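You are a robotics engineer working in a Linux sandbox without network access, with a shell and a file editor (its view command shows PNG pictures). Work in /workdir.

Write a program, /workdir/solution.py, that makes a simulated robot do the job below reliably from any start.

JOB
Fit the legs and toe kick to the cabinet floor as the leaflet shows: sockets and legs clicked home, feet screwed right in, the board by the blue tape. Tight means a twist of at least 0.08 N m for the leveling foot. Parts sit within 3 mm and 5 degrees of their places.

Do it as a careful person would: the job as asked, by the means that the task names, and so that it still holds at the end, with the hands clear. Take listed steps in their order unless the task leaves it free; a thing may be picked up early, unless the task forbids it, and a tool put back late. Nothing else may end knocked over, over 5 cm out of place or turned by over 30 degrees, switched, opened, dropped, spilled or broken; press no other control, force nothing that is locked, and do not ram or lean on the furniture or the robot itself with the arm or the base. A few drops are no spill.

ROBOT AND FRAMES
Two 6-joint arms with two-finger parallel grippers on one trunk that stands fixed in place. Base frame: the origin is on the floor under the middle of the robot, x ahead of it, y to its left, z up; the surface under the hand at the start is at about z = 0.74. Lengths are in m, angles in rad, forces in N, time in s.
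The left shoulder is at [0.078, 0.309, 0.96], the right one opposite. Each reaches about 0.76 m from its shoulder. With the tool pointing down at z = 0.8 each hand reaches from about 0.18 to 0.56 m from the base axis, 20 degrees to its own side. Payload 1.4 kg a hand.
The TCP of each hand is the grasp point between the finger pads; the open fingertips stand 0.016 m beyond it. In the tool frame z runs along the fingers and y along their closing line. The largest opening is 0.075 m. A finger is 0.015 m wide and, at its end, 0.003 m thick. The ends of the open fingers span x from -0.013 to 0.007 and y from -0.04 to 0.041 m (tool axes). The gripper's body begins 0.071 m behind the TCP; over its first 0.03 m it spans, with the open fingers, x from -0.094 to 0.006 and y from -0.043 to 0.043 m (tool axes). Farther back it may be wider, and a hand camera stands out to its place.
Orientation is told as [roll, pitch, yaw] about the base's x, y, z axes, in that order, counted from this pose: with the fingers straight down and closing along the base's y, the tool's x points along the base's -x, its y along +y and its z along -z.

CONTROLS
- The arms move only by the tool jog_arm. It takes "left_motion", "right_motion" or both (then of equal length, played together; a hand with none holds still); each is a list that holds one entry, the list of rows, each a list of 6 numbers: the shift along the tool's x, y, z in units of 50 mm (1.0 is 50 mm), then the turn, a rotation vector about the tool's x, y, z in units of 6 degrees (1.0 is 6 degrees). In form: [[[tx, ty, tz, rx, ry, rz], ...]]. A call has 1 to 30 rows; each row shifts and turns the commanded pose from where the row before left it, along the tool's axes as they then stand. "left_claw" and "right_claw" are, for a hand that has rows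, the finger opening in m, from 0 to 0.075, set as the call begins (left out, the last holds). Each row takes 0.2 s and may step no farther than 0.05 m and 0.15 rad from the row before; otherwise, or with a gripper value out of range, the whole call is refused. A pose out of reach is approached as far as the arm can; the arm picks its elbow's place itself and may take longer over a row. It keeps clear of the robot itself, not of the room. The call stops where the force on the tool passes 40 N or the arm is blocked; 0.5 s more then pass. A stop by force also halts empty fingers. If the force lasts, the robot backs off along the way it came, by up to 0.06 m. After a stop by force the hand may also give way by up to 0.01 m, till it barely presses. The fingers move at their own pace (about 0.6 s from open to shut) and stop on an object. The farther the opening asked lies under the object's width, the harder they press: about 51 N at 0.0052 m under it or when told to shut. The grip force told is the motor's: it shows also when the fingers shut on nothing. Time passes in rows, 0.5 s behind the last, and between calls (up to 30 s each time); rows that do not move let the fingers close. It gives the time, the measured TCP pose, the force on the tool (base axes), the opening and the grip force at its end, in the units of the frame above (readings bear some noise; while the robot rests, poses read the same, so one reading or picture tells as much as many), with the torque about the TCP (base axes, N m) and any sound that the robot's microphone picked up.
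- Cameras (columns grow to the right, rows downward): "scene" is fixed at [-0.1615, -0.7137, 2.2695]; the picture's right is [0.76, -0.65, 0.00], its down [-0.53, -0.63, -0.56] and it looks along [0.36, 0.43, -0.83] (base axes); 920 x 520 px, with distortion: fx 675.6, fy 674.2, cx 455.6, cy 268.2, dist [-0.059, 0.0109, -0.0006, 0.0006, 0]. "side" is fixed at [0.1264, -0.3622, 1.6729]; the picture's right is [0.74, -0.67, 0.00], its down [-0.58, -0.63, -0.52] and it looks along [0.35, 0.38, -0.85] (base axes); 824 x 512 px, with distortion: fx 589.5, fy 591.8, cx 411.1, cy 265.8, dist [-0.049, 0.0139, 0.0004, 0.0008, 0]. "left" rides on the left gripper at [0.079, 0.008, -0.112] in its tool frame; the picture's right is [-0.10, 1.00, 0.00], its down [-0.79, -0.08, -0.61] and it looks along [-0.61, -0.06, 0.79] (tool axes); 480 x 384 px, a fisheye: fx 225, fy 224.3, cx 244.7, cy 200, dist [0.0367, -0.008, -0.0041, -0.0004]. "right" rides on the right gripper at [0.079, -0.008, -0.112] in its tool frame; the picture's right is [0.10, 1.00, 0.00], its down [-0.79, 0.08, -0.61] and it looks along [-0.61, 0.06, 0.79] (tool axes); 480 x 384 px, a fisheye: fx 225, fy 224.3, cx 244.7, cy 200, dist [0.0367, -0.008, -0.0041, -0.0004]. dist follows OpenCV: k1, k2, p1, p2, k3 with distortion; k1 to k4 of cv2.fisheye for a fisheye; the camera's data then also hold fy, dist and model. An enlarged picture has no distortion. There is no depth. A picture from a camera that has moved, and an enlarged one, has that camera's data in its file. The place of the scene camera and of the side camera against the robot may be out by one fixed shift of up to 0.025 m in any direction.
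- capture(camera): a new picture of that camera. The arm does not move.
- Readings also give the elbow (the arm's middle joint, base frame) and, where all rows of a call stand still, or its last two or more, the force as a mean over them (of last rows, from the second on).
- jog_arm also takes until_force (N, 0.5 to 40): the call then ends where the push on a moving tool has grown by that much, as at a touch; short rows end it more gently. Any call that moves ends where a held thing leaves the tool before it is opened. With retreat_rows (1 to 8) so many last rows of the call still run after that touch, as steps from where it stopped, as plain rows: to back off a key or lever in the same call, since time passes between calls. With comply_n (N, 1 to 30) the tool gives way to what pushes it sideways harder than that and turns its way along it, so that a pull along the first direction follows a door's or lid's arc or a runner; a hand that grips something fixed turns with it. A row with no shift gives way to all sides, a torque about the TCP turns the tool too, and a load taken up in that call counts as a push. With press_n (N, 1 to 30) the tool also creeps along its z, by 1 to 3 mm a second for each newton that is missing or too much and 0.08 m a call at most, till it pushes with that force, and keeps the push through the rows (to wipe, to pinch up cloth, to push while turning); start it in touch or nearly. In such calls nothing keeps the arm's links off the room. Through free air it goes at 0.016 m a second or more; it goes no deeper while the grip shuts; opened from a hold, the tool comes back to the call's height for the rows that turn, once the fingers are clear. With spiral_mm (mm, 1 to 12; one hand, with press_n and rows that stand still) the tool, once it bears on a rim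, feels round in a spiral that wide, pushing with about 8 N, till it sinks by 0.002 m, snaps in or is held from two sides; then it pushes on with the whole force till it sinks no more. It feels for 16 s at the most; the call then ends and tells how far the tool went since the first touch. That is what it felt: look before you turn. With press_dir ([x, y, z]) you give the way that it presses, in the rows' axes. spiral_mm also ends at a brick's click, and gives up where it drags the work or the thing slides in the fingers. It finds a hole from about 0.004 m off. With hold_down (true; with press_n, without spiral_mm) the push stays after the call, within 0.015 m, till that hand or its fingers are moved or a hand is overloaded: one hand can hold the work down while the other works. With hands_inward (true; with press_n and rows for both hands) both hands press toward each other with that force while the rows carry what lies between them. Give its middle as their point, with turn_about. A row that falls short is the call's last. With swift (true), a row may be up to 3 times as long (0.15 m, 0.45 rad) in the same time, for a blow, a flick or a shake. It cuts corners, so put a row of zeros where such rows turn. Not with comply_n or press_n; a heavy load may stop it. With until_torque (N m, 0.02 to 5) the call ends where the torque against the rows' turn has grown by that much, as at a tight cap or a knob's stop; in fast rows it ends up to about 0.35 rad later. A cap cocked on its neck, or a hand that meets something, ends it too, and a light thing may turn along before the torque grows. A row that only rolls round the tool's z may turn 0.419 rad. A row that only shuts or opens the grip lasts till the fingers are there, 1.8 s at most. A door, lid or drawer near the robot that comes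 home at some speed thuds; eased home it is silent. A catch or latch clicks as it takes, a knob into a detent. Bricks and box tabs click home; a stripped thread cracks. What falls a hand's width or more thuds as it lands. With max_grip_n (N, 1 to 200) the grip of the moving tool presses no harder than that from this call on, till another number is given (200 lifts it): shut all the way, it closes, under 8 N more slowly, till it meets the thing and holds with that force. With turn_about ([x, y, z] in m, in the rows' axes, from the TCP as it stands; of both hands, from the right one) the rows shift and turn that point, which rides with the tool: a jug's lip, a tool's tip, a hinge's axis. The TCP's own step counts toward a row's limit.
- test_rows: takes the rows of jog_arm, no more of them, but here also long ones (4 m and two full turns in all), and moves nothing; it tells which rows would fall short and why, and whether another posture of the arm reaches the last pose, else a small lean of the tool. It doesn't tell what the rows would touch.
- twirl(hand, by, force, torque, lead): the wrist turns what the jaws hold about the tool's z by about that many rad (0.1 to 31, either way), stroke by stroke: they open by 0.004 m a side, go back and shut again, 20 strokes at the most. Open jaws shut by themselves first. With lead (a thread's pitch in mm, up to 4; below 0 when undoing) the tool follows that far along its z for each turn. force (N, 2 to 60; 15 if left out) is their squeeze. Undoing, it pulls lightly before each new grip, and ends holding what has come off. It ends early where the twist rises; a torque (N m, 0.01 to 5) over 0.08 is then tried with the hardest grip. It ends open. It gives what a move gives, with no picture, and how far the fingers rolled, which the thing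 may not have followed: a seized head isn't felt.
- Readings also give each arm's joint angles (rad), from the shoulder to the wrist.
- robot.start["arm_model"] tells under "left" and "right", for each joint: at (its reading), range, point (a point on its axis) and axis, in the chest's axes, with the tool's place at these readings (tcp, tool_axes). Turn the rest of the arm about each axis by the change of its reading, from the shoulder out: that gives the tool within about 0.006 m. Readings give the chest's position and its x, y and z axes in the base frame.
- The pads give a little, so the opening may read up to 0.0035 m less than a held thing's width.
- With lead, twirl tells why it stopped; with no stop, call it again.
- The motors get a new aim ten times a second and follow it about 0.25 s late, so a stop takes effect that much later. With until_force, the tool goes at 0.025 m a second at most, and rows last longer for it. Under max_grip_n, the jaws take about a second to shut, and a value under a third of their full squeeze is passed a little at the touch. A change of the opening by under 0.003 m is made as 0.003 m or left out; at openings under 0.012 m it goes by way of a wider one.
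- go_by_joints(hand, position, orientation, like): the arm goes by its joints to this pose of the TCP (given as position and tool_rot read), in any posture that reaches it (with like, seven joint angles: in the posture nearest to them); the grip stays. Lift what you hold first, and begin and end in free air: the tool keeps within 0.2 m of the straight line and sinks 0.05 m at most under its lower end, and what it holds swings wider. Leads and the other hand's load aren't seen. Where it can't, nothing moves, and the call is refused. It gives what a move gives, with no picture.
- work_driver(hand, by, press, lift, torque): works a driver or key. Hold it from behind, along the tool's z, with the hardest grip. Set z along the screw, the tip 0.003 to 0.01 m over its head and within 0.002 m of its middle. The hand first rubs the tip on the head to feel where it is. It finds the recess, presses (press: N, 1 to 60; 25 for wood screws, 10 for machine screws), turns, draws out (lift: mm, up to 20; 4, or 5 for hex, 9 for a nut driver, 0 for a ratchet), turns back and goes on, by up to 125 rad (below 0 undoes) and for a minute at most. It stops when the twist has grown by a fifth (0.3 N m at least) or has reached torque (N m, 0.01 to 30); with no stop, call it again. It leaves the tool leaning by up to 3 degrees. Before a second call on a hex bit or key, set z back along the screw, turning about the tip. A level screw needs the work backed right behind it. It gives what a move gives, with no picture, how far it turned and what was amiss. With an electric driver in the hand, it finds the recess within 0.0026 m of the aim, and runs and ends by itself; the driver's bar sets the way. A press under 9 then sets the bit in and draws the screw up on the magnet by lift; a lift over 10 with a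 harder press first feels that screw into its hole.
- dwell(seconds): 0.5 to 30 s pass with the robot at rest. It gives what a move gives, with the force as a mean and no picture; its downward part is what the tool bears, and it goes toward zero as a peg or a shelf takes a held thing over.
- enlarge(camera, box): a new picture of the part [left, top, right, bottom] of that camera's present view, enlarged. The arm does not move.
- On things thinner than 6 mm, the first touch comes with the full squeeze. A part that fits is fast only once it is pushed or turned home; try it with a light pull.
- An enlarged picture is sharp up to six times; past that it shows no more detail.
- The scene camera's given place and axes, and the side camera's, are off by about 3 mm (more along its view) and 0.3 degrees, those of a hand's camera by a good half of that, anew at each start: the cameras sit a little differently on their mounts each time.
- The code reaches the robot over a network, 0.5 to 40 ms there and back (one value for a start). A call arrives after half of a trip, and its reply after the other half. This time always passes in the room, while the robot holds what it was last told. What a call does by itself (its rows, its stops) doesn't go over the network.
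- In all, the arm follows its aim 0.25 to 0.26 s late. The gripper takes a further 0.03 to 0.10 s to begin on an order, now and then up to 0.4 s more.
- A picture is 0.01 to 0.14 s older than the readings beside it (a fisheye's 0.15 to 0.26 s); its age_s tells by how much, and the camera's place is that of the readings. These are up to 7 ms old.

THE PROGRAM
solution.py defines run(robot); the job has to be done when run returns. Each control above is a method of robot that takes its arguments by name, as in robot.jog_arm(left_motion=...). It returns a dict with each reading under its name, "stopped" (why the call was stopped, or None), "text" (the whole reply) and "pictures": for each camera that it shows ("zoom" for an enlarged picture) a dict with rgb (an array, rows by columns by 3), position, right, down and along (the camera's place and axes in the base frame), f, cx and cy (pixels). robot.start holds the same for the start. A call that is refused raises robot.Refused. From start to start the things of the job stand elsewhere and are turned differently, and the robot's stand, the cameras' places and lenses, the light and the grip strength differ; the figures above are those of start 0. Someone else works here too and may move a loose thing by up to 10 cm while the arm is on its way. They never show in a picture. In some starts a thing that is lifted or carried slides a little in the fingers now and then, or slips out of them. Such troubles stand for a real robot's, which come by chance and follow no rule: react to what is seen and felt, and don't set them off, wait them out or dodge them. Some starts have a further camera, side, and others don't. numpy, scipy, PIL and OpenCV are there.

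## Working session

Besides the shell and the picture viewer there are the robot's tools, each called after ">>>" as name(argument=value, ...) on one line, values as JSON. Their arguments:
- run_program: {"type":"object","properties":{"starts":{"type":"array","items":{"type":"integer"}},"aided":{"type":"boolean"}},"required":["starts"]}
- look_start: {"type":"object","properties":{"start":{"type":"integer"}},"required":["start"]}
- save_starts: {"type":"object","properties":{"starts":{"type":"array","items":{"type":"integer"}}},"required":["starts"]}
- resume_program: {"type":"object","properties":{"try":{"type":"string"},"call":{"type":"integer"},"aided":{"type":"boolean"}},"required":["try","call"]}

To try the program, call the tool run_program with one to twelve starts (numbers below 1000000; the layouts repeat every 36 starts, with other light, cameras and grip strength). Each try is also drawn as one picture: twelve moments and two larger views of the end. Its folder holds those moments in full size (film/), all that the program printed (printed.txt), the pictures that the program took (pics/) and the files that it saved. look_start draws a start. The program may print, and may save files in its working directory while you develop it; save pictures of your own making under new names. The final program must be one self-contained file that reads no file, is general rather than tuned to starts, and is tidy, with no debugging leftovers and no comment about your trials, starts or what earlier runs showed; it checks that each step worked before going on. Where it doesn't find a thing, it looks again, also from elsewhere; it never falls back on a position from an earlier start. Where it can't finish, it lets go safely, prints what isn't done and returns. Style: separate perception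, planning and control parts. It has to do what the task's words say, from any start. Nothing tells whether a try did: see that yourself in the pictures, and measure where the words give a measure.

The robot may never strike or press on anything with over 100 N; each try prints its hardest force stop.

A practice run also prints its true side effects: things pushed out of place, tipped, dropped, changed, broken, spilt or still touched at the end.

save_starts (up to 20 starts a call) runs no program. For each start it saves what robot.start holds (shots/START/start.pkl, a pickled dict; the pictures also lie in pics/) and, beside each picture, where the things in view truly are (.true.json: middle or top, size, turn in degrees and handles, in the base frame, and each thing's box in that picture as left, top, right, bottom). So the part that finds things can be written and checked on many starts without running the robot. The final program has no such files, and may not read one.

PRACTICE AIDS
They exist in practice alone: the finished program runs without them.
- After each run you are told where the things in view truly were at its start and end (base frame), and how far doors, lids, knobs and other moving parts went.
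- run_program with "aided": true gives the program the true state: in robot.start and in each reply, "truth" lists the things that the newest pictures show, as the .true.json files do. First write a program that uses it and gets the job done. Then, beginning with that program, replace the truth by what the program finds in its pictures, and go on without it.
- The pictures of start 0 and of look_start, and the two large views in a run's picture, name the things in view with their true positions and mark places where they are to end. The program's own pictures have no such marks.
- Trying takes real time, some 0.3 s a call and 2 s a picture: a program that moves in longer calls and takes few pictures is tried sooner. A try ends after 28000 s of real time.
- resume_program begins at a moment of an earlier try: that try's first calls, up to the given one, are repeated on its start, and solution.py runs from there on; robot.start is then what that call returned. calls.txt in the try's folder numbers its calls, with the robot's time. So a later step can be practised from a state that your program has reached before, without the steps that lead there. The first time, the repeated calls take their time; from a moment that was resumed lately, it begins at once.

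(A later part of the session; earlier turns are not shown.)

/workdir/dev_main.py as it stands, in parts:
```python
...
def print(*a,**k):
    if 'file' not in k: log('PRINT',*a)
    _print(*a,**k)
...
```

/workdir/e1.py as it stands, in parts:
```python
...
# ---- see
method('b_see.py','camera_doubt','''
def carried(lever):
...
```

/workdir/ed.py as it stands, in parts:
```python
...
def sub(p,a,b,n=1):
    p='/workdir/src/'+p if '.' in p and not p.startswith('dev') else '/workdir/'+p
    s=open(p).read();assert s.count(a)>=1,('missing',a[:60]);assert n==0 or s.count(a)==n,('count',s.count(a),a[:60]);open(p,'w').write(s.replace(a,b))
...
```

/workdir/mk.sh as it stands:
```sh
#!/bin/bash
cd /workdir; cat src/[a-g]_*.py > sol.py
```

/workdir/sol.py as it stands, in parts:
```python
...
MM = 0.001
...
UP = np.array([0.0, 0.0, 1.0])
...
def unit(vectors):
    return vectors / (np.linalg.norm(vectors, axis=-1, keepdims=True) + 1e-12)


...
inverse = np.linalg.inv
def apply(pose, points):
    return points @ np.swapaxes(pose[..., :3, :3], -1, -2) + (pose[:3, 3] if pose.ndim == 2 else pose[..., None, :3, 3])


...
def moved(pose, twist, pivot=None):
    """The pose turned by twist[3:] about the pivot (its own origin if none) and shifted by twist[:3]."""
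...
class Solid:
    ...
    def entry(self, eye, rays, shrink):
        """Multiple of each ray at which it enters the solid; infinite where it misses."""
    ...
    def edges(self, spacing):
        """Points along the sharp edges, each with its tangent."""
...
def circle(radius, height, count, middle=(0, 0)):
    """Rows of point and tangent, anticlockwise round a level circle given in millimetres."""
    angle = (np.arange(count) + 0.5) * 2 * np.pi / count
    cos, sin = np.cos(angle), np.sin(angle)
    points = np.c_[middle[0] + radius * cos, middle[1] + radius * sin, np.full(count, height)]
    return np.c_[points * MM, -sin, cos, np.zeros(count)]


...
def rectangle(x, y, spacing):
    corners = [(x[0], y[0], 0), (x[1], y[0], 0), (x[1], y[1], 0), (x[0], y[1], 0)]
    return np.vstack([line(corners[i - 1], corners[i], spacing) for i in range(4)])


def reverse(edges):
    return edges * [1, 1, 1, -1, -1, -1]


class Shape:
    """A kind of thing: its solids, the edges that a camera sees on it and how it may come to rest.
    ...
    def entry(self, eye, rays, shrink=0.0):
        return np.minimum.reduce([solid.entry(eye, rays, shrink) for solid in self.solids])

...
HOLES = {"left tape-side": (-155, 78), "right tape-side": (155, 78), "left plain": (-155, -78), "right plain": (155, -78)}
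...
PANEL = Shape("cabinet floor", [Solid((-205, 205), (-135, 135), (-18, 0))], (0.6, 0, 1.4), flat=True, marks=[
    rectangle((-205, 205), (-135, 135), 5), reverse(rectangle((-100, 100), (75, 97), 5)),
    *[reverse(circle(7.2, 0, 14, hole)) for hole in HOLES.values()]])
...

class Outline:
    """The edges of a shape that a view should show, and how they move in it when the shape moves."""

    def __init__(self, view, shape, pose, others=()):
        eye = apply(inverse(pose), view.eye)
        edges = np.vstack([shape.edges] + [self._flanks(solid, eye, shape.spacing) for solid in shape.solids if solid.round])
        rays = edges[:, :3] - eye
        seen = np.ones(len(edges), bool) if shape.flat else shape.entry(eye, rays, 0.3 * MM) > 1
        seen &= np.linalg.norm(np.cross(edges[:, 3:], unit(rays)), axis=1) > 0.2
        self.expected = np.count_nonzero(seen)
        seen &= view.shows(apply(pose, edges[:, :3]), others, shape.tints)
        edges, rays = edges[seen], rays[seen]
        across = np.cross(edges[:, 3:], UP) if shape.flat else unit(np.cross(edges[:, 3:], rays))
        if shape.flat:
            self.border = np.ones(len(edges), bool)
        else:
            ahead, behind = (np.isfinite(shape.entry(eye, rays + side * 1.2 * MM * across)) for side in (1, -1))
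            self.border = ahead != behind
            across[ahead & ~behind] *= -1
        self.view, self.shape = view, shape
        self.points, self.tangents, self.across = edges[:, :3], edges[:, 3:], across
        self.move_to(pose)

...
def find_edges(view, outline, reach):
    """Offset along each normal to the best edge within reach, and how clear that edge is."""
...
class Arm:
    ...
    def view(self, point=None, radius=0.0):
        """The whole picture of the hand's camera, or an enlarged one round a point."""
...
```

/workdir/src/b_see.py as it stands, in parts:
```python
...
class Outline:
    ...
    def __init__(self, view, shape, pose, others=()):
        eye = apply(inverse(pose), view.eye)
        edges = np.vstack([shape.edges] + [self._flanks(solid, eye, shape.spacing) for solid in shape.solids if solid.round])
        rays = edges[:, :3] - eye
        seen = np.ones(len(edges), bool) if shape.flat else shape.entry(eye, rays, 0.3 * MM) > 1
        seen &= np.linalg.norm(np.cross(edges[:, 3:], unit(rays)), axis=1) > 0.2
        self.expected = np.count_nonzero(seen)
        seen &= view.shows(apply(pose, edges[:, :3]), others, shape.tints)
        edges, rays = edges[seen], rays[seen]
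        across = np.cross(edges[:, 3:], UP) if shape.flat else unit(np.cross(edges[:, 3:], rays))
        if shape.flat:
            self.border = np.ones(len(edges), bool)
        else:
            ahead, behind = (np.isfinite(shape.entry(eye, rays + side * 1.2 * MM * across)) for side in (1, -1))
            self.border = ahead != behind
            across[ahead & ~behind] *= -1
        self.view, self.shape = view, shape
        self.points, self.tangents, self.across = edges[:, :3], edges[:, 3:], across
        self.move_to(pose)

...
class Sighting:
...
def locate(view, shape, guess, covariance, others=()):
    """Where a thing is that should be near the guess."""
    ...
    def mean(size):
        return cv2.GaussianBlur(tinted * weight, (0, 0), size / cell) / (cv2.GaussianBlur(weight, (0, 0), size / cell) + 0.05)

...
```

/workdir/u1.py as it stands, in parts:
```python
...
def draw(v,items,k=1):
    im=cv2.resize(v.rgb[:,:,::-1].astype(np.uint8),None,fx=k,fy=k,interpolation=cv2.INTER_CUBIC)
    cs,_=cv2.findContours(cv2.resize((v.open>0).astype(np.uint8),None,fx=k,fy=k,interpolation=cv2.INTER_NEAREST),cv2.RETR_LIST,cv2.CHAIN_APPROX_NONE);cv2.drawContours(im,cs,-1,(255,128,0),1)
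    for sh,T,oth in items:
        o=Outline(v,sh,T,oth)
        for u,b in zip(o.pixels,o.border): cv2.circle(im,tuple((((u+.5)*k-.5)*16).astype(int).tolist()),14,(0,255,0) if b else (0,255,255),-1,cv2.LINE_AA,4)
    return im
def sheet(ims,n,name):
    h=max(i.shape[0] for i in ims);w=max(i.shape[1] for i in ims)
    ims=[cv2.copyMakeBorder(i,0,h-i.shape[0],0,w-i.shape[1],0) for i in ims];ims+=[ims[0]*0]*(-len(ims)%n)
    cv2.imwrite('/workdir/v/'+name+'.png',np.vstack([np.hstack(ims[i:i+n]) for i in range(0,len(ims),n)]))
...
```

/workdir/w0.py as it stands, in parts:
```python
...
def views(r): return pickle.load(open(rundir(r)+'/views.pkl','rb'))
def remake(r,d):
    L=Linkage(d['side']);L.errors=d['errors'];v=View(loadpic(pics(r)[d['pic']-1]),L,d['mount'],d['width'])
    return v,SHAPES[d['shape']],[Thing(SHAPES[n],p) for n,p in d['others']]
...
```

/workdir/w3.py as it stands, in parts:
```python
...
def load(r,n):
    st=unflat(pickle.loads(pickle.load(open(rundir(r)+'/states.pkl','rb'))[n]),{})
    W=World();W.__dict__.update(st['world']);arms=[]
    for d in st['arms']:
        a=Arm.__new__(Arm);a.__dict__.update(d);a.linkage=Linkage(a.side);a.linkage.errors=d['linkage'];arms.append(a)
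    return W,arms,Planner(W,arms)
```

View /workdir/v/a.png

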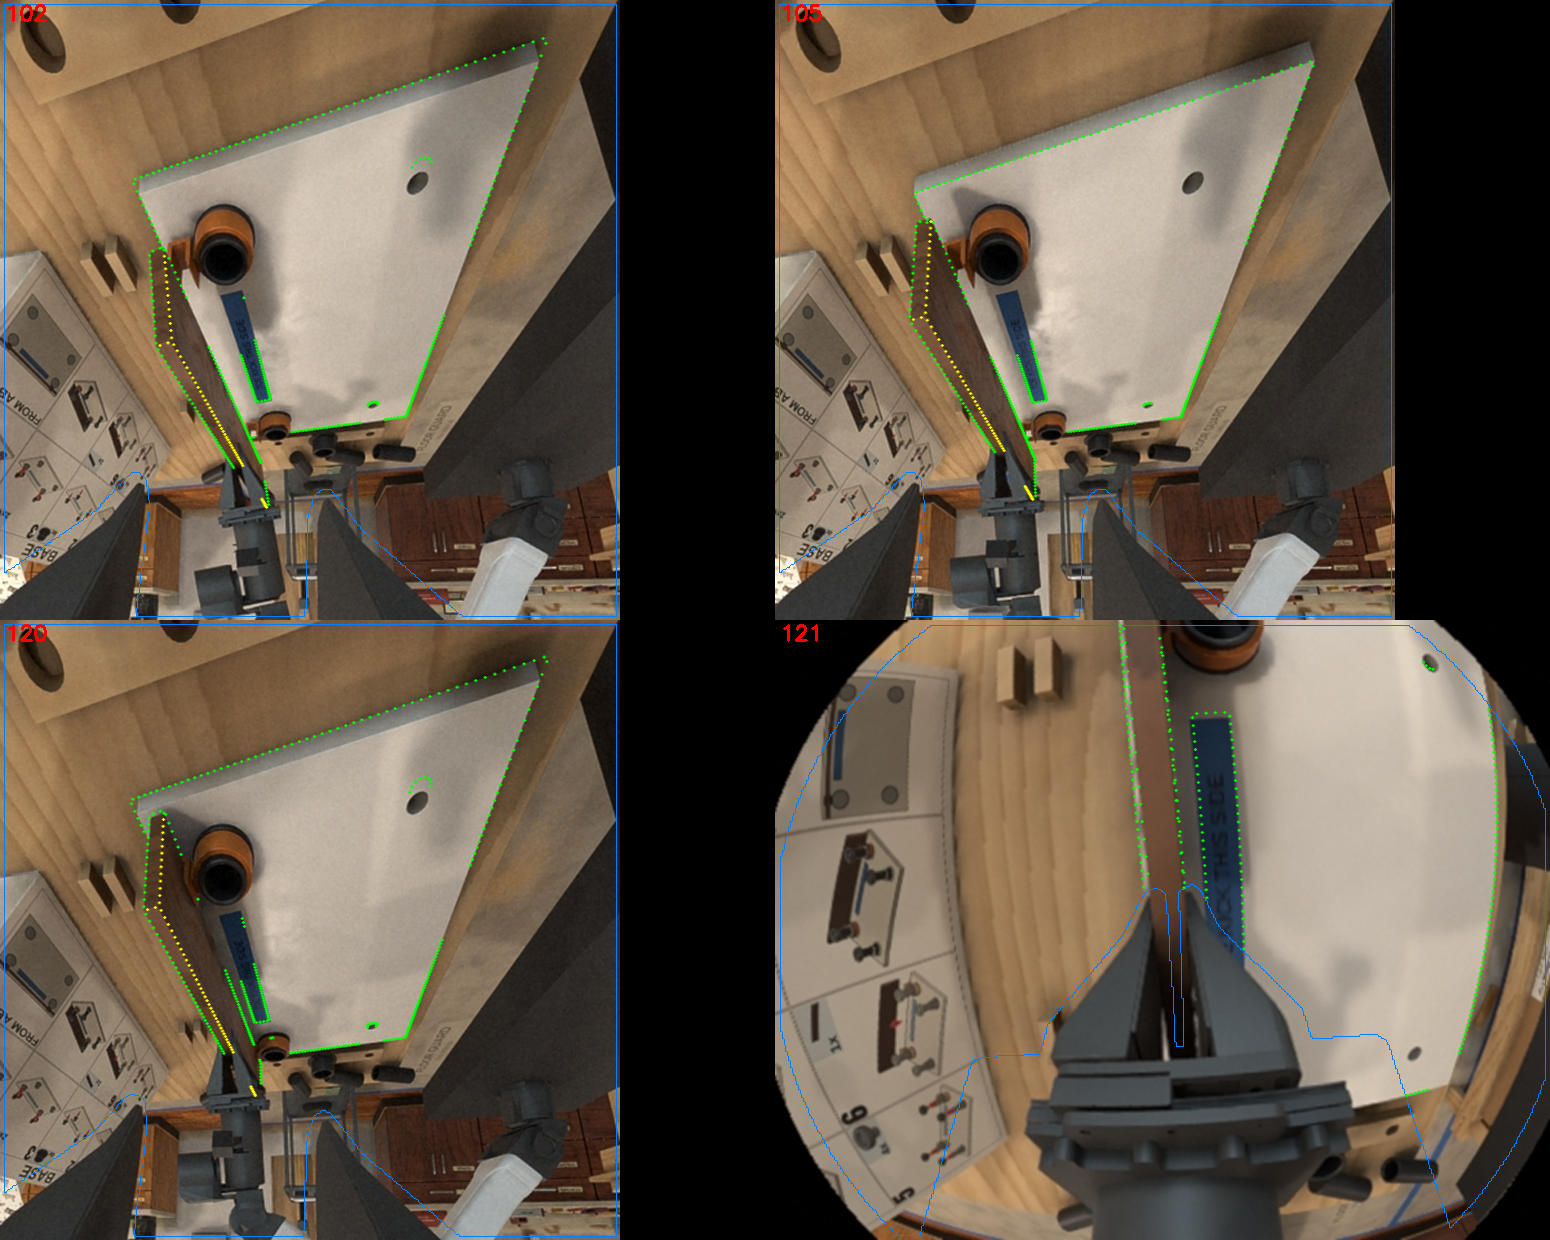

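```bash
cd /workdir; cat dev_head.py dev_main.py dev_b.py; cat ed.py; cat u2.py | head -40
```

```text
# ---------------------------------------------------------------- dev
import pickle,time,sys,traceback
np.set_printoptions(precision=4,suppress=True,linewidth=200)
class Spy:
    def __init__(s,robot):
        s.r=robot;s.start=robot.start;s.Refused=robot.Refused;s.n=0;s.truth=robot.start.get('truth');s.clock=robot.start.get('clock',0);s.pic=None;s.npic=0;s.last=None
    def __getattr__(s,name):
        f=getattr(s.r,name)
        def g(**k):
            assert s.n<G.get('cap',3000),'cap';r=f(**k);s.n+=1;s.clock=r.get('clock',s.clock);s.last=r
            if r.get('pictures'): s.pic=list(r['pictures'].values())[0];s.truth=r.get('truth');s.npic+=1
            return r
        return g
def packed(p):
    q=dict(p);q['rgb']=cv2.imencode('.jpg',np.asarray(p['rgb'],np.uint8),[cv2.IMWRITE_JPEG_QUALITY,97,cv2.IMWRITE_JPEG_SAMPLING_FACTOR,cv2.IMWRITE_JPEG_SAMPLING_FACTOR_444])[1];return q
def guarded(f):
    def g(robot):
        try: f(robot)
        except Exception as e:
            tb=traceback.extract_tb(e.__traceback__);print('CRASH',repr(e),[(t.name,t.lineno) for t in tb[-4:]])
    return g

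import io,functools,os
LOG=open('log.txt','w');G={}
def log(*a):
    s=G.get('spy');print('%4d %6.1f'%((s.n,s.clock) if s else (0,0)),*a,file=LOG,flush=True)
def mm(v): return '['+' '.join('%.1f'%x for x in np.ravel(v)/MM)+']'
def dg(v): return '['+' '.join('%.1f'%x for x in np.ravel(v)/DEG)+']'
def tw(a,b): t=twist_between(a,b);return mm(t[:3])+dg(t[3:])
def brief(x):
    if isinstance(x,Arm): return x.side
    if isinstance(x,Shape): return x.name
    if isinstance(x,Thing): return '%s@%s/%.0f'%(x.shape.name,mm(x.middle),lean_of(x.pose)/DEG)
    if isinstance(x,Move): return '%s %s c%.1f lean%.0f al%.0f %s'%(x.arm.side,brief(x.thing),x.cost,np.arccos(-(x.thing.pose@x.grasp)[2,2].clip(-1,1))/DEG,np.arccos(-x.grasp[2,2].clip(-1,1))/DEG,'final' if x.final else 'stage'+mm(place_of(x.goal)))
    if isinstance(x,(str,int,bool)): return str(x)
    if isinstance(x,float): return '%.4f'%x
    return ''
def trace(cls,name,after=None,before=True):
    f=getattr(cls,name)
    @functools.wraps(f)
    def g(self,*a,**k):
        if before: log(name,*[b for b in map(brief,a) if b])
        r=f(self,*a,**k)
        if after:
            t=after(self,r,*a)
            if t: log('   ',name,'>',t)
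        return r
    setattr(cls,name,g)
SHAPES={s.name:s for s in (CLIP_RING,CLIP_CHANNEL,PANEL,SOCKET,LEG,FOOT,CLIP,BOARD,LEAFLET,RACK,ROBOT_BEAM,HAND,LINK)}
class Pk(pickle.Pickler):
    def persistent_id(s,o):
        if isinstance(o,Shape): return o.name
        if isinstance(o,Spy): return 'spy'
        if isinstance(o,View) : return 'view'
class Up(pickle.Unpickler):
    def persistent_load(s,i): return G['spy'] if i=='spy' else None if i=='view' else SHAPES[i]
    def find_class(s,m,n): return globals()[n] if n in globals() and m.split('.')[0] not in('numpy','builtins') else super().find_class(m,n)
def state(job):
    return dict(world=job.world.__dict__,arms=[{**a.__dict__,'linkage':a.linkage.errors} for a in job.arms])
def flat(o):
    if isinstance(o,(Thing,Load)):
        if id(o) not in flat.seen: flat.seen[id(o)]=('OBJ',type(o).__name__,id(o),{k:flat(v) for k,v in o.__dict__.items()})
        return flat.seen[id(o)]
    if isinstance(o,Shape): return ('SHAPE',o.name)
    if isinstance(o,(Spy,View)): return None
    if isinstance(o,dict): return ('DICT',[(flat(k),flat(v)) for k,v in o.items()])
    if isinstance(o,list): return [flat(v) for v in o]
    if isinstance(o,tuple): return ('TUP',[flat(v) for v in o])
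    return o
def unflat(o,seen):
    if isinstance(o,list): return [unflat(v,seen) for v in o]
    if not isinstance(o,tuple): return o
    if o[0]=='SHAPE': return SHAPES[o[1]]
    if o[0]=='DICT': return {unflat(k,seen):unflat(v,seen) for k,v in o[1]}
    if o[0]=='TUP': return tuple(unflat(v,seen) for v in o[1])
    if o[2] not in seen: seen[o[2]]=globals()[o[1]](**{k:unflat(v,seen) for k,v in o[3].items()})
    return seen[o[2]]
STATES={};CALLS=[]
def checkpoint(job,tag=''):
    flat.seen={};STATES[G['spy'].n]=pickle.dumps(flat(state(job)));pickle.dump(STATES,open('states.pkl','wb'));log('CHECKPOINT',tag)
def restore(job,folder,n):
    st=unflat(pickle.loads(pickle.load(open(folder+'/states.pkl','rb'))[n]),{})
    job.world.__dict__.update(st['world'])
    for a,d in zip(job.arms,st['arms']):
        a.linkage.errors=d['linkage']
        for k in d:
            if k not in('robot','linkage','lens'): setattr(a,k,d[k])
_cap=Spy.__getattr__
def _spy(s,name):
    g=_cap(s,name)
    def h(**k):
        r=g(**k)
        if name in('capture','enlarge'): s.cam=k['camera']
        elif r.get('stopped') or r.get('heard'): log('      !',str(r.get('stopped'))[15:75],'|',r.get('heard'),[r.get(h+'_force') for h in('left','right') if h+'_motion' in k] if r.get('heard') else '')
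        if name=='jog_arm' and 'job' in G:
            a=[a for a in G['job'].arms if a.side+'_motion' in k][0];CALLS.append((s.n,a.side,a.aim,k,{x:y for x,y in r.items() if x.startswith(a.side) or x in('stopped','heard')},sys._getframe(3).f_code.co_name))
        return r
    return h
Spy.__getattr__=_spy
def pic(): return '#%d'%(G['spy'].npic+G.get('pic0',0))
VIEWS=[]
_locate=locate
def locate(view,shape,guess,cov,others=()):
    s=_locate(view,shape,guess,cov,others)
    if G.get('verbose'):
        log('      see',pic(),shape.name,'m%.2f d%.2f v%.2f'%(s.match,s.detail,s.in_view),tw(guess@shift(*shape.middle),s.pose@shift(*shape.middle)))
        VIEWS.append(dict(n=G['spy'].n,pic=G['spy'].npic+G.get('pic0',0),side='left' if view.linkage.sense<0 else 'right',errors=view.linkage.errors.copy(),mount=view.mount,width=[a.width for a in G['job'].arms if a.linkage is view.linkage][0],shape=shape.name,guess=guess.copy(),cov=cov,pose=s.pose.copy(),others=[(o.shape.name,o.pose.copy()) for o in others]))
    return s
_print=print
def print(*a,**k):
    if 'file' not in k: log('PRINT',*a)
    _print(*a,**k)
def tru(job,hole,names=('leveling foot','cabinet leg','leg socket','toe kick clip')):
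    T=G['spy'].truth
    if not T: return ''
    T=T['things'] if isinstance(T,dict) else T
    f=[t for t in T if t['name']=='cabinet floor']
    if f: G['tp']=f[0]
    f=G.get('tp')
    if not f: return ''
    P=shift(*f['centre'][:2],PANEL_Z)@turn('z',f['yaw']*DEG);out=[]
    for t in T:
        p=apply(inverse(P),np.array(t['centre']))/MM
        if hole is None:
            if t['name']=='toe kick board': out.append('board%s t%s y%.0f'%(mm(p*MM),t['tilt'],wrap((t['yaw']-f['yaw'])*DEG)/DEG))
        elif t['name'] in names and np.hypot(*(p[:2]-HOLES[hole]))<25:
            out.append('%s(%.0f %.0f %.0f t%s y%.0f)'%(t['name'].split()[-1],*(p[:2]-HOLES[hole]),p[2],t['tilt'],wrap((t['yaw']-f['yaw'])*DEG)/DEG))
    return ' T:'+' '.join(out)
def true_seat(arm):
    T=G['spy'].truth
    if not T or not arm.load: return ''
    T=T['things'] if isinstance(T,dict) else T
    th=arm.load.thing;c=[t for t in T if t['name'].split()[-1]==th.shape.name]
    if not c: return ''
    t=min(c,key=lambda t:np.linalg.norm(t['centre']-th.middle))
    return ' T%s t%s/%.0f'%(mm(t['centre']-th.middle),t['tilt'],lean_of(th.pose)/DEG)
def setup(robot):
    spy=G['spy']=Spy(robot);job=G['job']=Job(spy)
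    for n in('take','press_again','set_down','rake','pull_panel','insert','screw','let_go','back_off','put_aside','take_board','insert_board','tighten_with_clip','straighten','lift_off'):
        if hasattr(Fitter,n): trace(Fitter,n)
    trace(Fitter,'stroke',lambda s,r,c,hole,*a:'%.0f tw %.2f add %.2f'%(s.world.turned[hole]/DEG,c.twists[-1],c.added_twist),False)
    trace(Fitter,'foot_height',lambda s,r,arm,hole,*a:'h %.1f off%s'%(r/MM,mm(apply(inverse(s.world.home(FOOT,hole)),s.world.fitted[FOOT,hole].middle)[:2]))+tru(job,hole),False)
    trace(Fitter,'leave',None)
    trace(Scout,'height_of_fitted',lambda s,r,arm,shape,hole,*a:'' if shape is FOOT else 'h %s'%(r and round(r/MM,1))+tru(job,hole),False)
    trace(Arm,'unwind')
    trace(Crank,'miss',lambda s,r,*a:'@%.0f '%(s.angle/DEG)+mm(r[:3])+dg(r[3:]),False)
    trace(Crank,'swing',lambda s,r,*a:s.push and '@%.0f F%s T%s'%(s.angle/DEG,s.arm.force.round(0),s.arm.torque),False)
    def after_go(s,r,depth,force=0,*a):
        t='%.1f/%.0fN%s d %.1f off%s F%s T%s'%(depth/MM,force,' wig' if a else '',s.depth/MM,tw(shift(*s.depth*s.down)@s.start@shift(*s.point),s.arm.pose@shift(*s.point)),s.arm.force.round(0),s.arm.torque)
        if G.get('flex') and force>=10:
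            v=s.arm.view();W=job.world;g=W.panel.pose;x=_locate(v,PANEL,g,camera_doubt(v,place_of(g),5,1.5),job.scout.in_the_way(s.arm))
            true=g@inverse(x.pose)@s.arm.linkage.true_pose(s.arm.joints);t+=' cam'+tw(s.arm.pose,true)
            G.setdefault('FLEX',[]).append((s.arm.side,s.arm.linkage.errors.copy(),s.arm.joints,true,s.arm.force,s.arm.torque,force,x.match,s.point));pickle.dump(G['FLEX'],open('flex.pkl','wb'))
        return t
    trace(Plunge,'go',after_go,False)
    trace(Fitter,'close_in',lambda s,r,arm,th,g,*a:tw(th.pose@g,arm.pose),False)
    trace(Scout,'gauge',lambda s,r,arm,hole,*a:tw(spun_like(r,arm.load.thing.pose) if arm.load.thing.shape.round else r,arm.load.thing.pose)+' rl%.1f'%(lean_of(r,s.world.panel.pose)/DEG)+tru(job,hole),False)
    f4=Scout.sight_load
    def sight_load(s,arm,margin,*a):
        old=arm.load.seat.copy();r=f4(s,arm,margin,*a);mid=shift(*arm.load.thing.shape.middle)
        if not r or np.abs(old-arm.load.seat).max()>1e-6: log('   seat',margin,r,tw(old@mid,arm.load.seat@mid),true_seat(arm))
        return r
    Scout.sight_load=sight_load
    trace(Scout,'check_panel',lambda s,r:mm(place_of(s.world.panel.pose))+'%.1f'%(yaw_of(s.world.panel.pose)/DEG),False)
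    trace(Arm,'grip',lambda s,r,*a:'w %.1f'%(s.width/MM),False)
    for n in('find_missing','learn_ends','find_board','find_panel','check_panel'): trace(Scout,n,lambda s,r,*a:'',n!='learn_ends')
    f=Job.bring
    def bring(self,shape,hole,*a):
        checkpoint(self,'%s %s'%(shape.name,hole));return f(self,shape,hole,*a)
    Job.bring=bring
    trace(Scout,'clip_turn',lambda s,r,w,hole:('None' if r is None else '%.1f'%(r/DEG))+' @%.0f'%(s.world.turned[hole]/DEG)+tru(job,hole,('toe kick clip','leveling foot')),False)
    trace(Scout,'post_watcher',lambda s,r,arm,p,*a:mm(apply(inverse(s.world.panel.pose),place_of(r.pose@r.mount))),False)
    trace(Scout,'gauge_board',lambda s,r,b,*a:tw(np.eye(4),inverse(s.world.home(BOARD,None))@b.pose)+tru(job,None) if b in s.world.fitted.values() else '',False)
    trace(Scout,'gauge_held_board',lambda s,r,arm,w:tw(np.eye(4),inverse(r)@arm.load.thing.pose)+' F'+str(arm.force.round(0))+tru(job,None),False)
    def after_fb(s,r):
        return tw(np.eye(4),inverse(s.world.panel.pose)@r.pose)+tru(job,None)
    trace(Scout,'find_board',after_fb,False)
    f3=Job.fit_board
    def fit_board(self,*a): checkpoint(job,'board');return f3(self,*a)
    Job.fit_board=fit_board
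    f2=Fitter.screw
    def screw(self,*a): checkpoint(job,'screw');return f2(self,*a)
    Fitter.screw=screw
    return job
def finish(job):
    checkpoint(job,'end');pickle.dump(VIEWS,open('views.pkl','wb'));pickle.dump(CALLS,open('calls.pkl','wb'))
    _print('t %.0f n %d fitted %d'%(G['spy'].clock,G['spy'].n,len(job.world.fitted)))
@guarded
def run(robot):
    job=setup(robot);G['cap']=800
    try:
        if job.persist(job.prepare):
            for t in job.world.loose: log(brief(t),t.ends_known)
            log('panel',mm(place_of(job.world.panel.pose)),'%.1f'%(yaw_of(job.world.panel.pose)/DEG),[mm(a.linkage.errors[8:11]) for a in job.arms],len([t for t in job.world.fixtures if t.shape is LEAFLET]))
            G['verbose']=1;checkpoint(job,'room');job.TRIES=4
            globals()['CLIP_LEAD']=0.0
            if job.persist(job.make_room) and all(job.persist(job.fit,sh,h) for sh in(SOCKET,CLIP) for h in CLIP_HOLES):
                W=job.world
                for sh in (LEG,FOOT):
                    for h in HOLES: W.fitted[sh,h]=Thing(sh,W.home(sh,h))
                job.persist(job.fit_board)
        if not job.persist(job.withdraw): job.give_up()
    finally: finish(job)
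import re
def sub(p,a,b,n=1):
    p='/workdir/src/'+p if '.' in p and not p.startswith('dev') else '/workdir/'+p
    s=open(p).read();assert s.count(a)>=1,('missing',a[:60]);assert n==0 or s.count(a)==n,('count',s.count(a),a[:60]);open(p,'w').write(s.replace(a,b))
def method(p,name,new):
    """replace a def (method or function) by new text"""
    p='/workdir/src/'+p;L=open(p).read().split('\n')
    idx=[i for i,l in enumerate(L) if re.match(r'\s*def %s\('%name,l)];assert len(idx)==1,(name,idx)
    i=idx[0];ind=len(L[i])-len(L[i].lstrip());j=i+1
    while j<len(L) and (not L[j].strip() or len(L[j])-len(L[j].lstrip())>ind): j+=1
    while not L[j-1].strip(): j-=1
    while L[i-1].strip().startswith('@'): i-=1
    if not new.strip(): j+=1
    L[i:j]=new.strip('\n').split('\n') if new.strip() else [];open(p,'w').write('\n'.join(L))
from u1 import *
import json,glob
def loadpic(f):
    p=json.load(open(f[:-4]+'.json'));p['rgb']=cv2.imread(f)[:,:,::-1];return p
def unpack(p):
    q=dict(p);q['rgb']=cv2.imdecode(p['rgb'],1);return q
if __name__=='__main__':
    D=pickle.load(open('runs/021_start0/survey.pkl','rb'))
    for d in D[::3]: print(d['side'],(d['errors']/Linkage.ERROR_SIZE).round(1))
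    M={d['side']:d['mount'] for d in D};L={h:Linkage(h) for h in M};looks=[];P=tpanel(0)
    for f in sorted(glob.glob('runs/021_start0/pics/*.png'))[6:21]:
        h=f.split('_')[-1][:-4];v=View(loadpic(f),L[h],M[h],.075);s=locate(v,PANEL,P,camera_doubt(v,place_of(P),18,4));looks.append((v,s))
        tw=twist_between(P,s.pose);print(h,v.joints.round(2),'%.2f %.2f'%(s.match,s.in_view),(tw[:3]/MM).round(1),(tw[3:]/DEG).round(1))
    loc=[inverse(v.pose)@s.pose for v,s in looks];Q=calibrate(P,looks);print(twist_between(P,Q))
    for h in L: print((L[h].errors/Linkage.ERROR_SIZE).round(1))
    print([ (np.linalg.norm(twist_between(Q,v.pose@l)[:3])/MM).round(1).item() for (v,s),l in zip(looks,loc)])
```

```bash
cd /workdir; cp -r src src_bak6; cat u1.py | head -30; cat > e2.py <<'EOF'
from ed import *
sub('b_see.py','''        seen = np.ones(len(edges), bool) if shape.flat else shape.entry(eye, rays, 0.3 * MM) > 1
''','''        seen = (shape.entry(eye, rays, 0.3 * MM) > 1) | shape.flat & (edges[:, 2] == 0)
''')
EOF
python e2.py; ./mk.sh; cat > x24.py <<'EOF'
from w0 import *
import sys
marks=[rectangle((-205, 205), (-135, 135), 5), reverse(rectangle((-100, 100), (75, 97), 5)),*[reverse(circle(7.2, 0, 14, hole)) for hole in HOLES.values()]]
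low=rectangle((-205, 205), (-135, 135), 5)-np.r_[0,0,18*MM,0,0,0]
def mk(t,m): return Shape('p',PANEL.solids,t,m,flat=True)
VAR={'old':mk((0.6,0,1.4),marks),'low':mk((0.6,0,1.4),marks+[low]),'low2':mk([(0.6,0,1.4),(-2,0,2)],marks+[low])}
def cases(runs,step):
    out=[]
    for r in runs:
        V=[d for d in views(r) if d['shape']=='cabinet floor'];k=0;last=None
        for d in V:
            if d['pic']==last: continue
            last=d['pic'];k+=1
            if k%step==0: out.append((r,d))
    return out
if __name__=='__main__':
    runs=sorted(os.path.basename(x) for x in glob.glob('runs/032_*'))
    rng=np.random.default_rng(0);res=[]
    for r,d in cases(runs,3):
        v,sh,others=remake(r,d);eye=apply(inverse(d['pose']),v.eye)
        out=max(abs(eye[0])-.205,abs(eye[1])-.135)
        if out<0.02: continue
        gs=[moved(d['pose'],np.linalg.cholesky(d['cov'])@rng.standard_normal(6)*0.8) for _ in range(3)];row=[]
        for n,s in VAR.items():
            S=[locate(v,s,g,d['cov'],others) for g in gs];P=np.array([apply(x.pose,np.array([[0,.1,0]]))[0] for x in S])
            row.append((np.ptp(P,axis=0).max()/MM,np.mean([x.match for x in S]),np.linalg.norm(P.mean(0)-apply(d['pose'],np.array([0,.1,0])))/MM))
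        res.append((r,d['pic'],out,row))
    pickle.dump(res,open('v/x24.pkl','wb'))
    A=np.array([x[3] for x in res]);print(len(A))
    for i,n in enumerate(VAR): print(n,'spread>3: %d  >1.5: %d'%((A[:,i,0]>3).sum(),(A[:,i,0]>1.5).sum()),'match',np.percentile(A[:,i,1],[0,5,25,50]).round(2),'moved>3',(A[:,i,2]>3).sum())
EOF
time OMP_NUM_THREADS=1 python x24.py
```

```text
from sol import *
import pickle,time
from lib_truth import *
np.set_printoptions(precision=4,suppress=True,linewidth=200)
def tool_pose(r,h):
    T=np.eye(4);T[:3,:3]=Rotation.from_euler('xyz',r[h+'_tool_rot']).as_matrix();T=T@FINGERS_DOWN;T[:3,3]=r[h+'_position'];return T
def cam_pose(p):
    T=np.eye(4);T[:3,:3]=Rotation.from_matrix(np.c_[p['right'],p['down'],p['along']]).as_matrix();T[:3,3]=p['position'];return T
def mkview(p,r,h,L=None):
    L=L or Linkage(h);T=tool_pose(r,h);return View(p,L,inverse(T)@cam_pose(p),r[h+"_width"])
def draw(v,items,k=1):
    im=cv2.resize(v.rgb[:,:,::-1].astype(np.uint8),None,fx=k,fy=k,interpolation=cv2.INTER_CUBIC)
    cs,_=cv2.findContours(cv2.resize((v.open>0).astype(np.uint8),None,fx=k,fy=k,interpolation=cv2.INTER_NEAREST),cv2.RETR_LIST,cv2.CHAIN_APPROX_NONE);cv2.drawContours(im,cs,-1,(255,128,0),1)
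    for sh,T,oth in items:
        o=Outline(v,sh,T,oth)
        for u,b in zip(o.pixels,o.border): cv2.circle(im,tuple((((u+.5)*k-.5)*16).astype(int).tolist()),14,(0,255,0) if b else (0,255,255),-1,cv2.LINE_AA,4)
    return im
def sheet(ims,n,name):
    h=max(i.shape[0] for i in ims);w=max(i.shape[1] for i in ims)
    ims=[cv2.copyMakeBorder(i,0,h-i.shape[0],0,w-i.shape[1],0) for i in ims];ims+=[ims[0]*0]*(-len(ims)%n)
    cv2.imwrite('/workdir/v/'+name+'.png',np.vstack([np.hstack(ims[i:i+n]) for i in range(0,len(ims),n)]))
def tpanel(s):
    f=[t for t in truth(s) if t['name']=='cabinet floor'][0];return shift(*f['centre'][:2],PANEL_Z)@turn('z',f['yaw']*DEG)
if __name__=='__main__':
    L=pickle.load(open('runs/007_start4/log.pkl','rb'));ims=[]
    for h,pc,Rc,r,p in L:
        v=mkview(p,r,h);g=tpanel(4);t=time.time()
        s=locate(v,PANEL,g,camera_doubt(v,place_of(g),15,3.5));tw=twist_between(g,s.pose)
        print(h,'%.2f %.2f'%(s.match,s.in_view),(tw[:3]/MM).round(1),(tw[3:]/DEG).round(1),(np.sqrt(np.diag(s.covariance))/np.r_[[MM]*3,[DEG]*3]).round(2),'%.2fs'%(time.time()-t),(v.joints-np.array(r[h+'_joint angles'])[[0,1,3,4,5,6]]).round(3).__abs__().max())
        ims.append(draw(v,[(PANEL,s.pose,())]))
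93
old spread>3: 7  >1.5: 12 match [0.73 0.78 0.9  0.92] moved>3 5
low spread>3: 4  >1.5: 11 match [0.59 0.7  0.8  0.83] moved>3 10
low2 spread>3: 3  >1.5: 9 match [0.59 0.72 0.82 0.85] moved>3 10
real	2m5.569s
user	2m2.085s
sys	0m5.103s
```

```bash
cd /workdir; cat > x25.py <<'EOF'
from w0 import *
res=pickle.load(open('v/x24.pkl','rb'))
for r,p,out,row in res:
    row=np.array(row)
    if row[:,0].max()>1.5 or row[:,2].max()>3: print(r,p,'%.2f'%out,' | '.join('%.1f %.2f %.1f'%tuple(x) for x in row))
EOF
python x25.py
```

```text
032_start1 95 0.04 0.3 0.95 0.5 | 0.1 0.99 4.3 | 0.1 0.99 4.3
032_start1 101 0.04 4.8 0.97 3.3 | 0.2 0.99 5.2 | 0.2 0.99 5.2
032_start1 113 0.04 4.8 0.96 1.4 | 0.4 1.00 4.9 | 0.4 1.00 4.9
032_start1 120 0.04 0.6 0.95 0.3 | 0.1 1.00 4.4 | 0.1 1.00 4.4
032_start1 126 0.04 5.2 0.95 1.5 | 0.3 1.00 5.2 | 0.3 1.00 5.2
032_start1 132 0.04 4.9 0.96 1.7 | 0.3 0.99 5.3 | 0.3 0.99 5.3
032_start1 157 0.18 0.3 0.95 0.2 | 0.3 0.92 10.5 | 0.3 0.92 10.6
032_start1 160 0.18 1.0 0.93 0.5 | 4.3 0.86 10.4 | 4.3 0.86 10.4
032_start1 163 0.19 0.8 0.89 10.1 | 1.4 0.84 0.8 | 1.4 0.84 0.8
032_start1 166 0.19 9.3 0.93 6.6 | 0.5 0.83 0.8 | 0.5 0.83 0.8
032_start1 169 0.18 1.8 0.89 1.2 | 4.6 0.81 11.0 | 4.6 0.81 11.0
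032_start1 172 0.19 9.8 0.90 3.3 | 1.6 0.83 0.7 | 1.6 0.83 0.7
032_start1 175 0.19 0.3 0.93 9.7 | 0.6 0.86 0.9 | 0.6 0.86 0.9
032_start1 178 0.18 0.9 0.94 1.3 | 0.9 0.86 10.9 | 0.9 0.85 10.9
032_start1 181 0.09 1.6 1.00 0.6 | 1.6 0.74 0.7 | 1.6 0.75 0.6
032_start11 155 0.02 0.6 0.75 0.2 | 2.0 0.60 0.8 | 0.7 0.60 0.3
032_start13 170 0.19 3.9 0.74 1.9 | 2.2 0.67 2.5 | 2.6 0.68 2.2
032_start13 173 0.20 0.4 0.92 0.9 | 3.3 0.81 0.5 | 0.4 0.85 1.0
032_start14 87 0.02 2.8 0.82 1.1 | 0.5 0.84 0.1 | 0.5 0.84 0.1
032_start14 114 0.04 0.8 0.73 0.1 | 3.0 0.74 0.9 | 2.7 0.73 0.8
032_start17 103 0.03 0.9 0.80 0.6 | 5.4 0.59 1.6 | 5.4 0.59 1.6
032_start17 125 0.02 2.4 0.93 0.4 | 2.6 0.90 0.8 | 2.6 0.90 0.8
032_start25 193 0.19 2.7 0.91 1.0 | 2.8 0.76 1.0 | 2.9 0.78 1.0
```

```bash
cd /workdir; cat > x25.py <<'EOF'
from x24 import *
ims=[]
for r,p in eval(sys.argv[1]):
    d=[d for d in views(r) if d['pic']==p and d['shape']=='cabinet floor'][0];v,sh,others=remake(r,d)
    s=VAR[sys.argv[2]];x=locate(v,s,d['guess'],d['cov'],others);print(r,p,x.match,x.in_view)
    im=draw(v,[],680/v.size[1]);k=680/v.size[1];o=Outline(v,s,x.pose,others);off,clear=find_edges(v,o,3)
    for u,a,b in zip(o.pixels,off,clear): cv2.circle(im,tuple((((u+.5)*k-.5)*16).astype(int).tolist()),14,(0,255,0) if abs(a)<1 and b>.4 else (0,0,255),-1,cv2.LINE_AA,4)
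    ims.append(im)
sheet(ims,2,'a')
EOF
OMP_NUM_THREADS=1 python x25.py "[('032_start11',155),('032_start17',103),('032_start1',160),('032_start1',181)]" low2
```

```text
032_start11 155 0.6030927835051546 0.3895582329317269
032_start17 103 0.5874439461883408 0.44779116465863456
032_start1 160 0.8641509433962264 0.5638297872340425
032_start1 181 0.7484472049689441 0.6465863453815262
```

View /workdir/v/a.png

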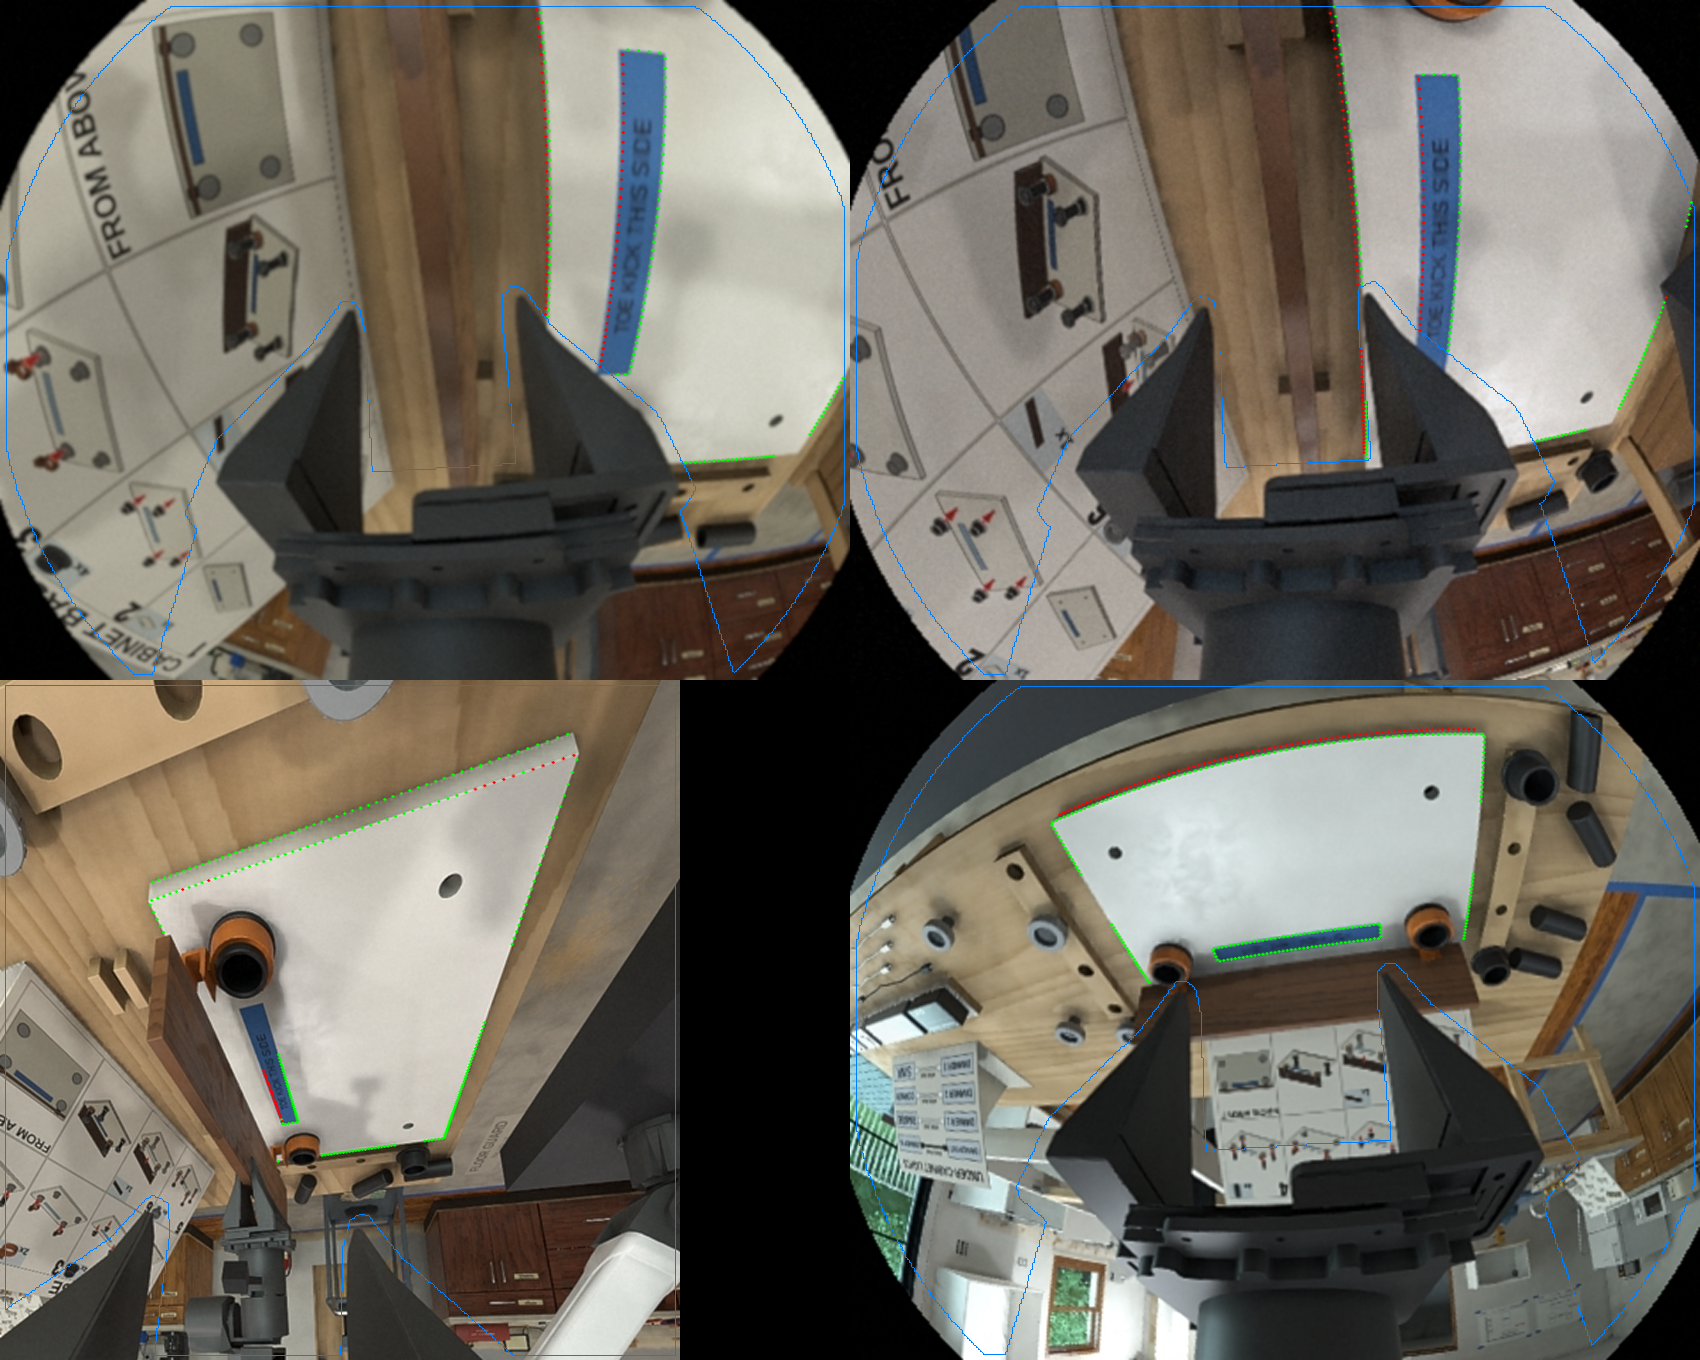

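```bash
cd /workdir; cat > x26.py <<'EOF'
from x24 import *
runs=sorted(os.path.basename(x) for x in glob.glob('runs/032_*'))
rows=[]
for r,d in cases(runs,1):
    v,sh,others=remake(r,d);eye=apply(inverse(d['pose']),v.eye)
    if max(abs(eye[0])-.205,abs(eye[1])-.135)>0.0 : continue
    o=Outline(v,VAR['old'],d['pose'],others)
    if len(o.points)<120: continue
    off,clear=find_edges(v,o,4);P=o.points/MM
    per=np.einsum('ni,ni->n',o.normal_flow[:,:3],o.across@d['pose'][:3,:3].T)*MM
    g={'t+y':abs(P[:,1]-97)<.01,'t-y':abs(P[:,1]-75)<.01,'t+x':abs(P[:,0]-100)<.01,'t-x':abs(P[:,0]+100)<.01,'p+y':abs(P[:,1]-135)<.01,'p-y':abs(P[:,1]+135)<.01,'p+x':abs(P[:,0]-205)<.01,'p-x':abs(P[:,0]+205)<.01,'hole':(abs(abs(P[:,0])-155)<8)&(abs(abs(P[:,1])-78)<8)}
    rows.append([np.median((off/per)[m&(clear>.5)]) if (m&(clear>.5)).sum()>2 else np.nan for m in g.values()]+[np.median(per[g['t-y']]) if g['t-y'].any() else np.nan])
R=np.array(rows);print(len(R),list(g))
for lo,hi in((0,.9),(.9,1.2),(1.2,1.6),(1.6,9)):
    m=(R[:,-1]>lo)&(R[:,-1]<=hi);print(lo,hi,m.sum(),np.nanmedian(R[m],0).round(2),'width',np.nanmedian(R[m,0]+R[m,1]).round(2),'len',np.nanmedian(R[m,2]+R[m,3]).round(2))
EOF
time OMP_NUM_THREADS=1 python x26.py 2>&1 | grep -v -i warn
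```

```text
  m=(R[:,-1]>lo)&(R[:,-1]<=hi);print(lo,hi,m.sum(),np.nanmedian(R[m],0).round(2),'width',np.nanmedian(R[m,0]+R[m,1]).round(2),'len',np.nanmedian(R[m,2]+R[m,3]).round(2))
454 ['t+y', 't-y', 't+x', 't-x', 'p+y', 'p-y', 'p+x', 'p-x', 'hole']
0 0.9 155 [-2.11 -0.01 -0.06 -0.05 -0.08 -0.   -0.01 -0.   -0.27  0.78] width -2.1 len -0.36
0.9 1.2 256 [-2.14 -0.02  0.   -0.02  0.    0.    0.    0.   -0.17  0.98] width -2.15 len -0.32
1.2 1.6 42 [-2.15 -0.01  0.04 -0.02 -0.    0.    0.   -0.03 -0.24  1.38] width -2.15 len -0.07
1.6 9 1 [-2.16  0.     nan -0.18  0.02  0.02   nan -0.04 -0.32  1.6 ] width -2.16 len nan
real	0m14.876s
user	0m12.952s
sys	0m0.894s
```

```bash
cd /workdir; cat > e2.py <<'EOF'
from ed import *
sub('b_see.py','''        seen = (shape.entry(eye, rays, 0.3 * MM) > 1) | shape.flat & (edges[:, 2] == 0)
''','''        if shape.flat:
            facing = -(np.cross(edges[:, 3:], UP) * unit(rays)).sum(1)
            side = edges[:, 6] * facing * view.focal[0] / np.linalg.norm(rays, axis=1)
            seen = (side > TH[1]) | (side < TH[0]) & (edges[:, 2] == 0)
        else:
            seen = shape.entry(eye, rays, 0.3 * MM) > 1
''')
sub('b_see.py','edges[:, 6] * facing','18*MM * (np.abs(edges[:,:2])>[.2,.13]).any(1) * facing')
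sub('b_see.py','class Outline:','TH=[0,0]\nclass Outline:')
EOF
python e2.py; ./mk.sh; cat > x27.py <<'EOF'
from x24 import *
import sol
marks=[rectangle((-205, 205), (-135, 135), 5), reverse(rectangle((-100, 100), (75, 99.1), 5)),*[reverse(circle(7.4, 0, 14, hole)) for hole in HOLES.values()]]
A=mk([(0.6,0,1.4),(-2,0,2)],marks+[low]);B=mk([(0.6,0,1.4)],marks+[low])
V=[('none',B,(0.5,999)),('top',B,(999,999)),('3',B,(3,3)),('3c',A,(3,3)),('gap',B,(1.5,4.5)),('gapc',A,(1.5,4.5)),('gap3',B,(1.5,3))]
runs=sorted(os.path.basename(x) for x in glob.glob('runs/032_*'));rng=np.random.default_rng(0);res=[]
for r,d in cases(runs,4)[int(sys.argv[1])::2]:
    v,sh,others=remake(r,d);eye=apply(inverse(d['pose']),v.eye);out=max(abs(eye[0])-.205,abs(eye[1])-.135)
    if out<0.01: continue
    gs=[moved(d['pose'],np.linalg.cholesky(d['cov'])@rng.standard_normal(6)*0.8) for _ in range(2)];row=[]
    for n,s,th in V:
        sol.TH[:]=th;S=[locate(v,s,g,d['cov'],others) for g in gs];row.append([np.r_[apply(x.pose,np.array([0,.1,0]))/MM,x.match] for x in S])
    res.append((r,d['pic'],out,np.array(row)))
pickle.dump(res,open('v/x27_%s.pkl'%sys.argv[1],'wb'))
EOF
for i in 0 1; do OMP_NUM_THREADS=1 python x27.py $i & done; wait; cat > x28.py <<'EOF'
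import pickle,numpy as np
res=sum([pickle.load(open('v/x27_%d.pkl'%i,'rb')) for i in (0,1)],[]);A=np.array([x[3] for x in res]);print(A.shape)
ref=np.median(A[:,[0,2,3,4,5,6],:,:3].reshape(len(A),-1,3),1)
for i,n in enumerate('none top 3 3c gap gapc gap3'.split()):
    e=np.linalg.norm(A[:,i,:,:3]-ref[:,None],axis=-1);e0=np.linalg.norm(A[:,i,:,:3].mean(1)-A[:,0,:,:3].mean(1),axis=-1)
    print(n,'err',np.percentile(e,[50,90,97,100]).round(1),'vs none',np.percentile(e0,[50,75,90]).round(1),'match',np.percentile(A[:,i,:,3],[0,5,25,50]).round(2))
EOF
python x28.py
```

```text
(61, 7, 2, 4)
none err [0.8 2.8 5.2 8.2] vs none [0. 0. 0.] match [0.68 0.94 0.99 1.  ]
top err [0.3 2.4 9.4 9.7] vs none [1.  1.5 2.4] match [0.76 0.9  0.98 1.  ]
3 err [0.2 0.9 1.6 4.4] vs none [0.8 1.2 1.9] match [0.61 0.83 0.89 0.95]
3c err [0.2 0.9 1.6 2.3] vs none [0.8 1.2 1.8] match [0.6  0.83 0.91 0.95]
gap err [0.2 0.8 1.6 3.1] vs none [0.7 1.1 1.8] match [0.61 0.83 0.89 0.95]
gapc err [0.2 0.8 1.5 3.1] vs none [0.7 1.2 1.8] match [0.6  0.84 0.91 0.96]
gap3 err [0.2 0.8 1.4 2.1] vs none [0.7 1.1 1.8] match [0.61 0.83 0.89 0.95]
```

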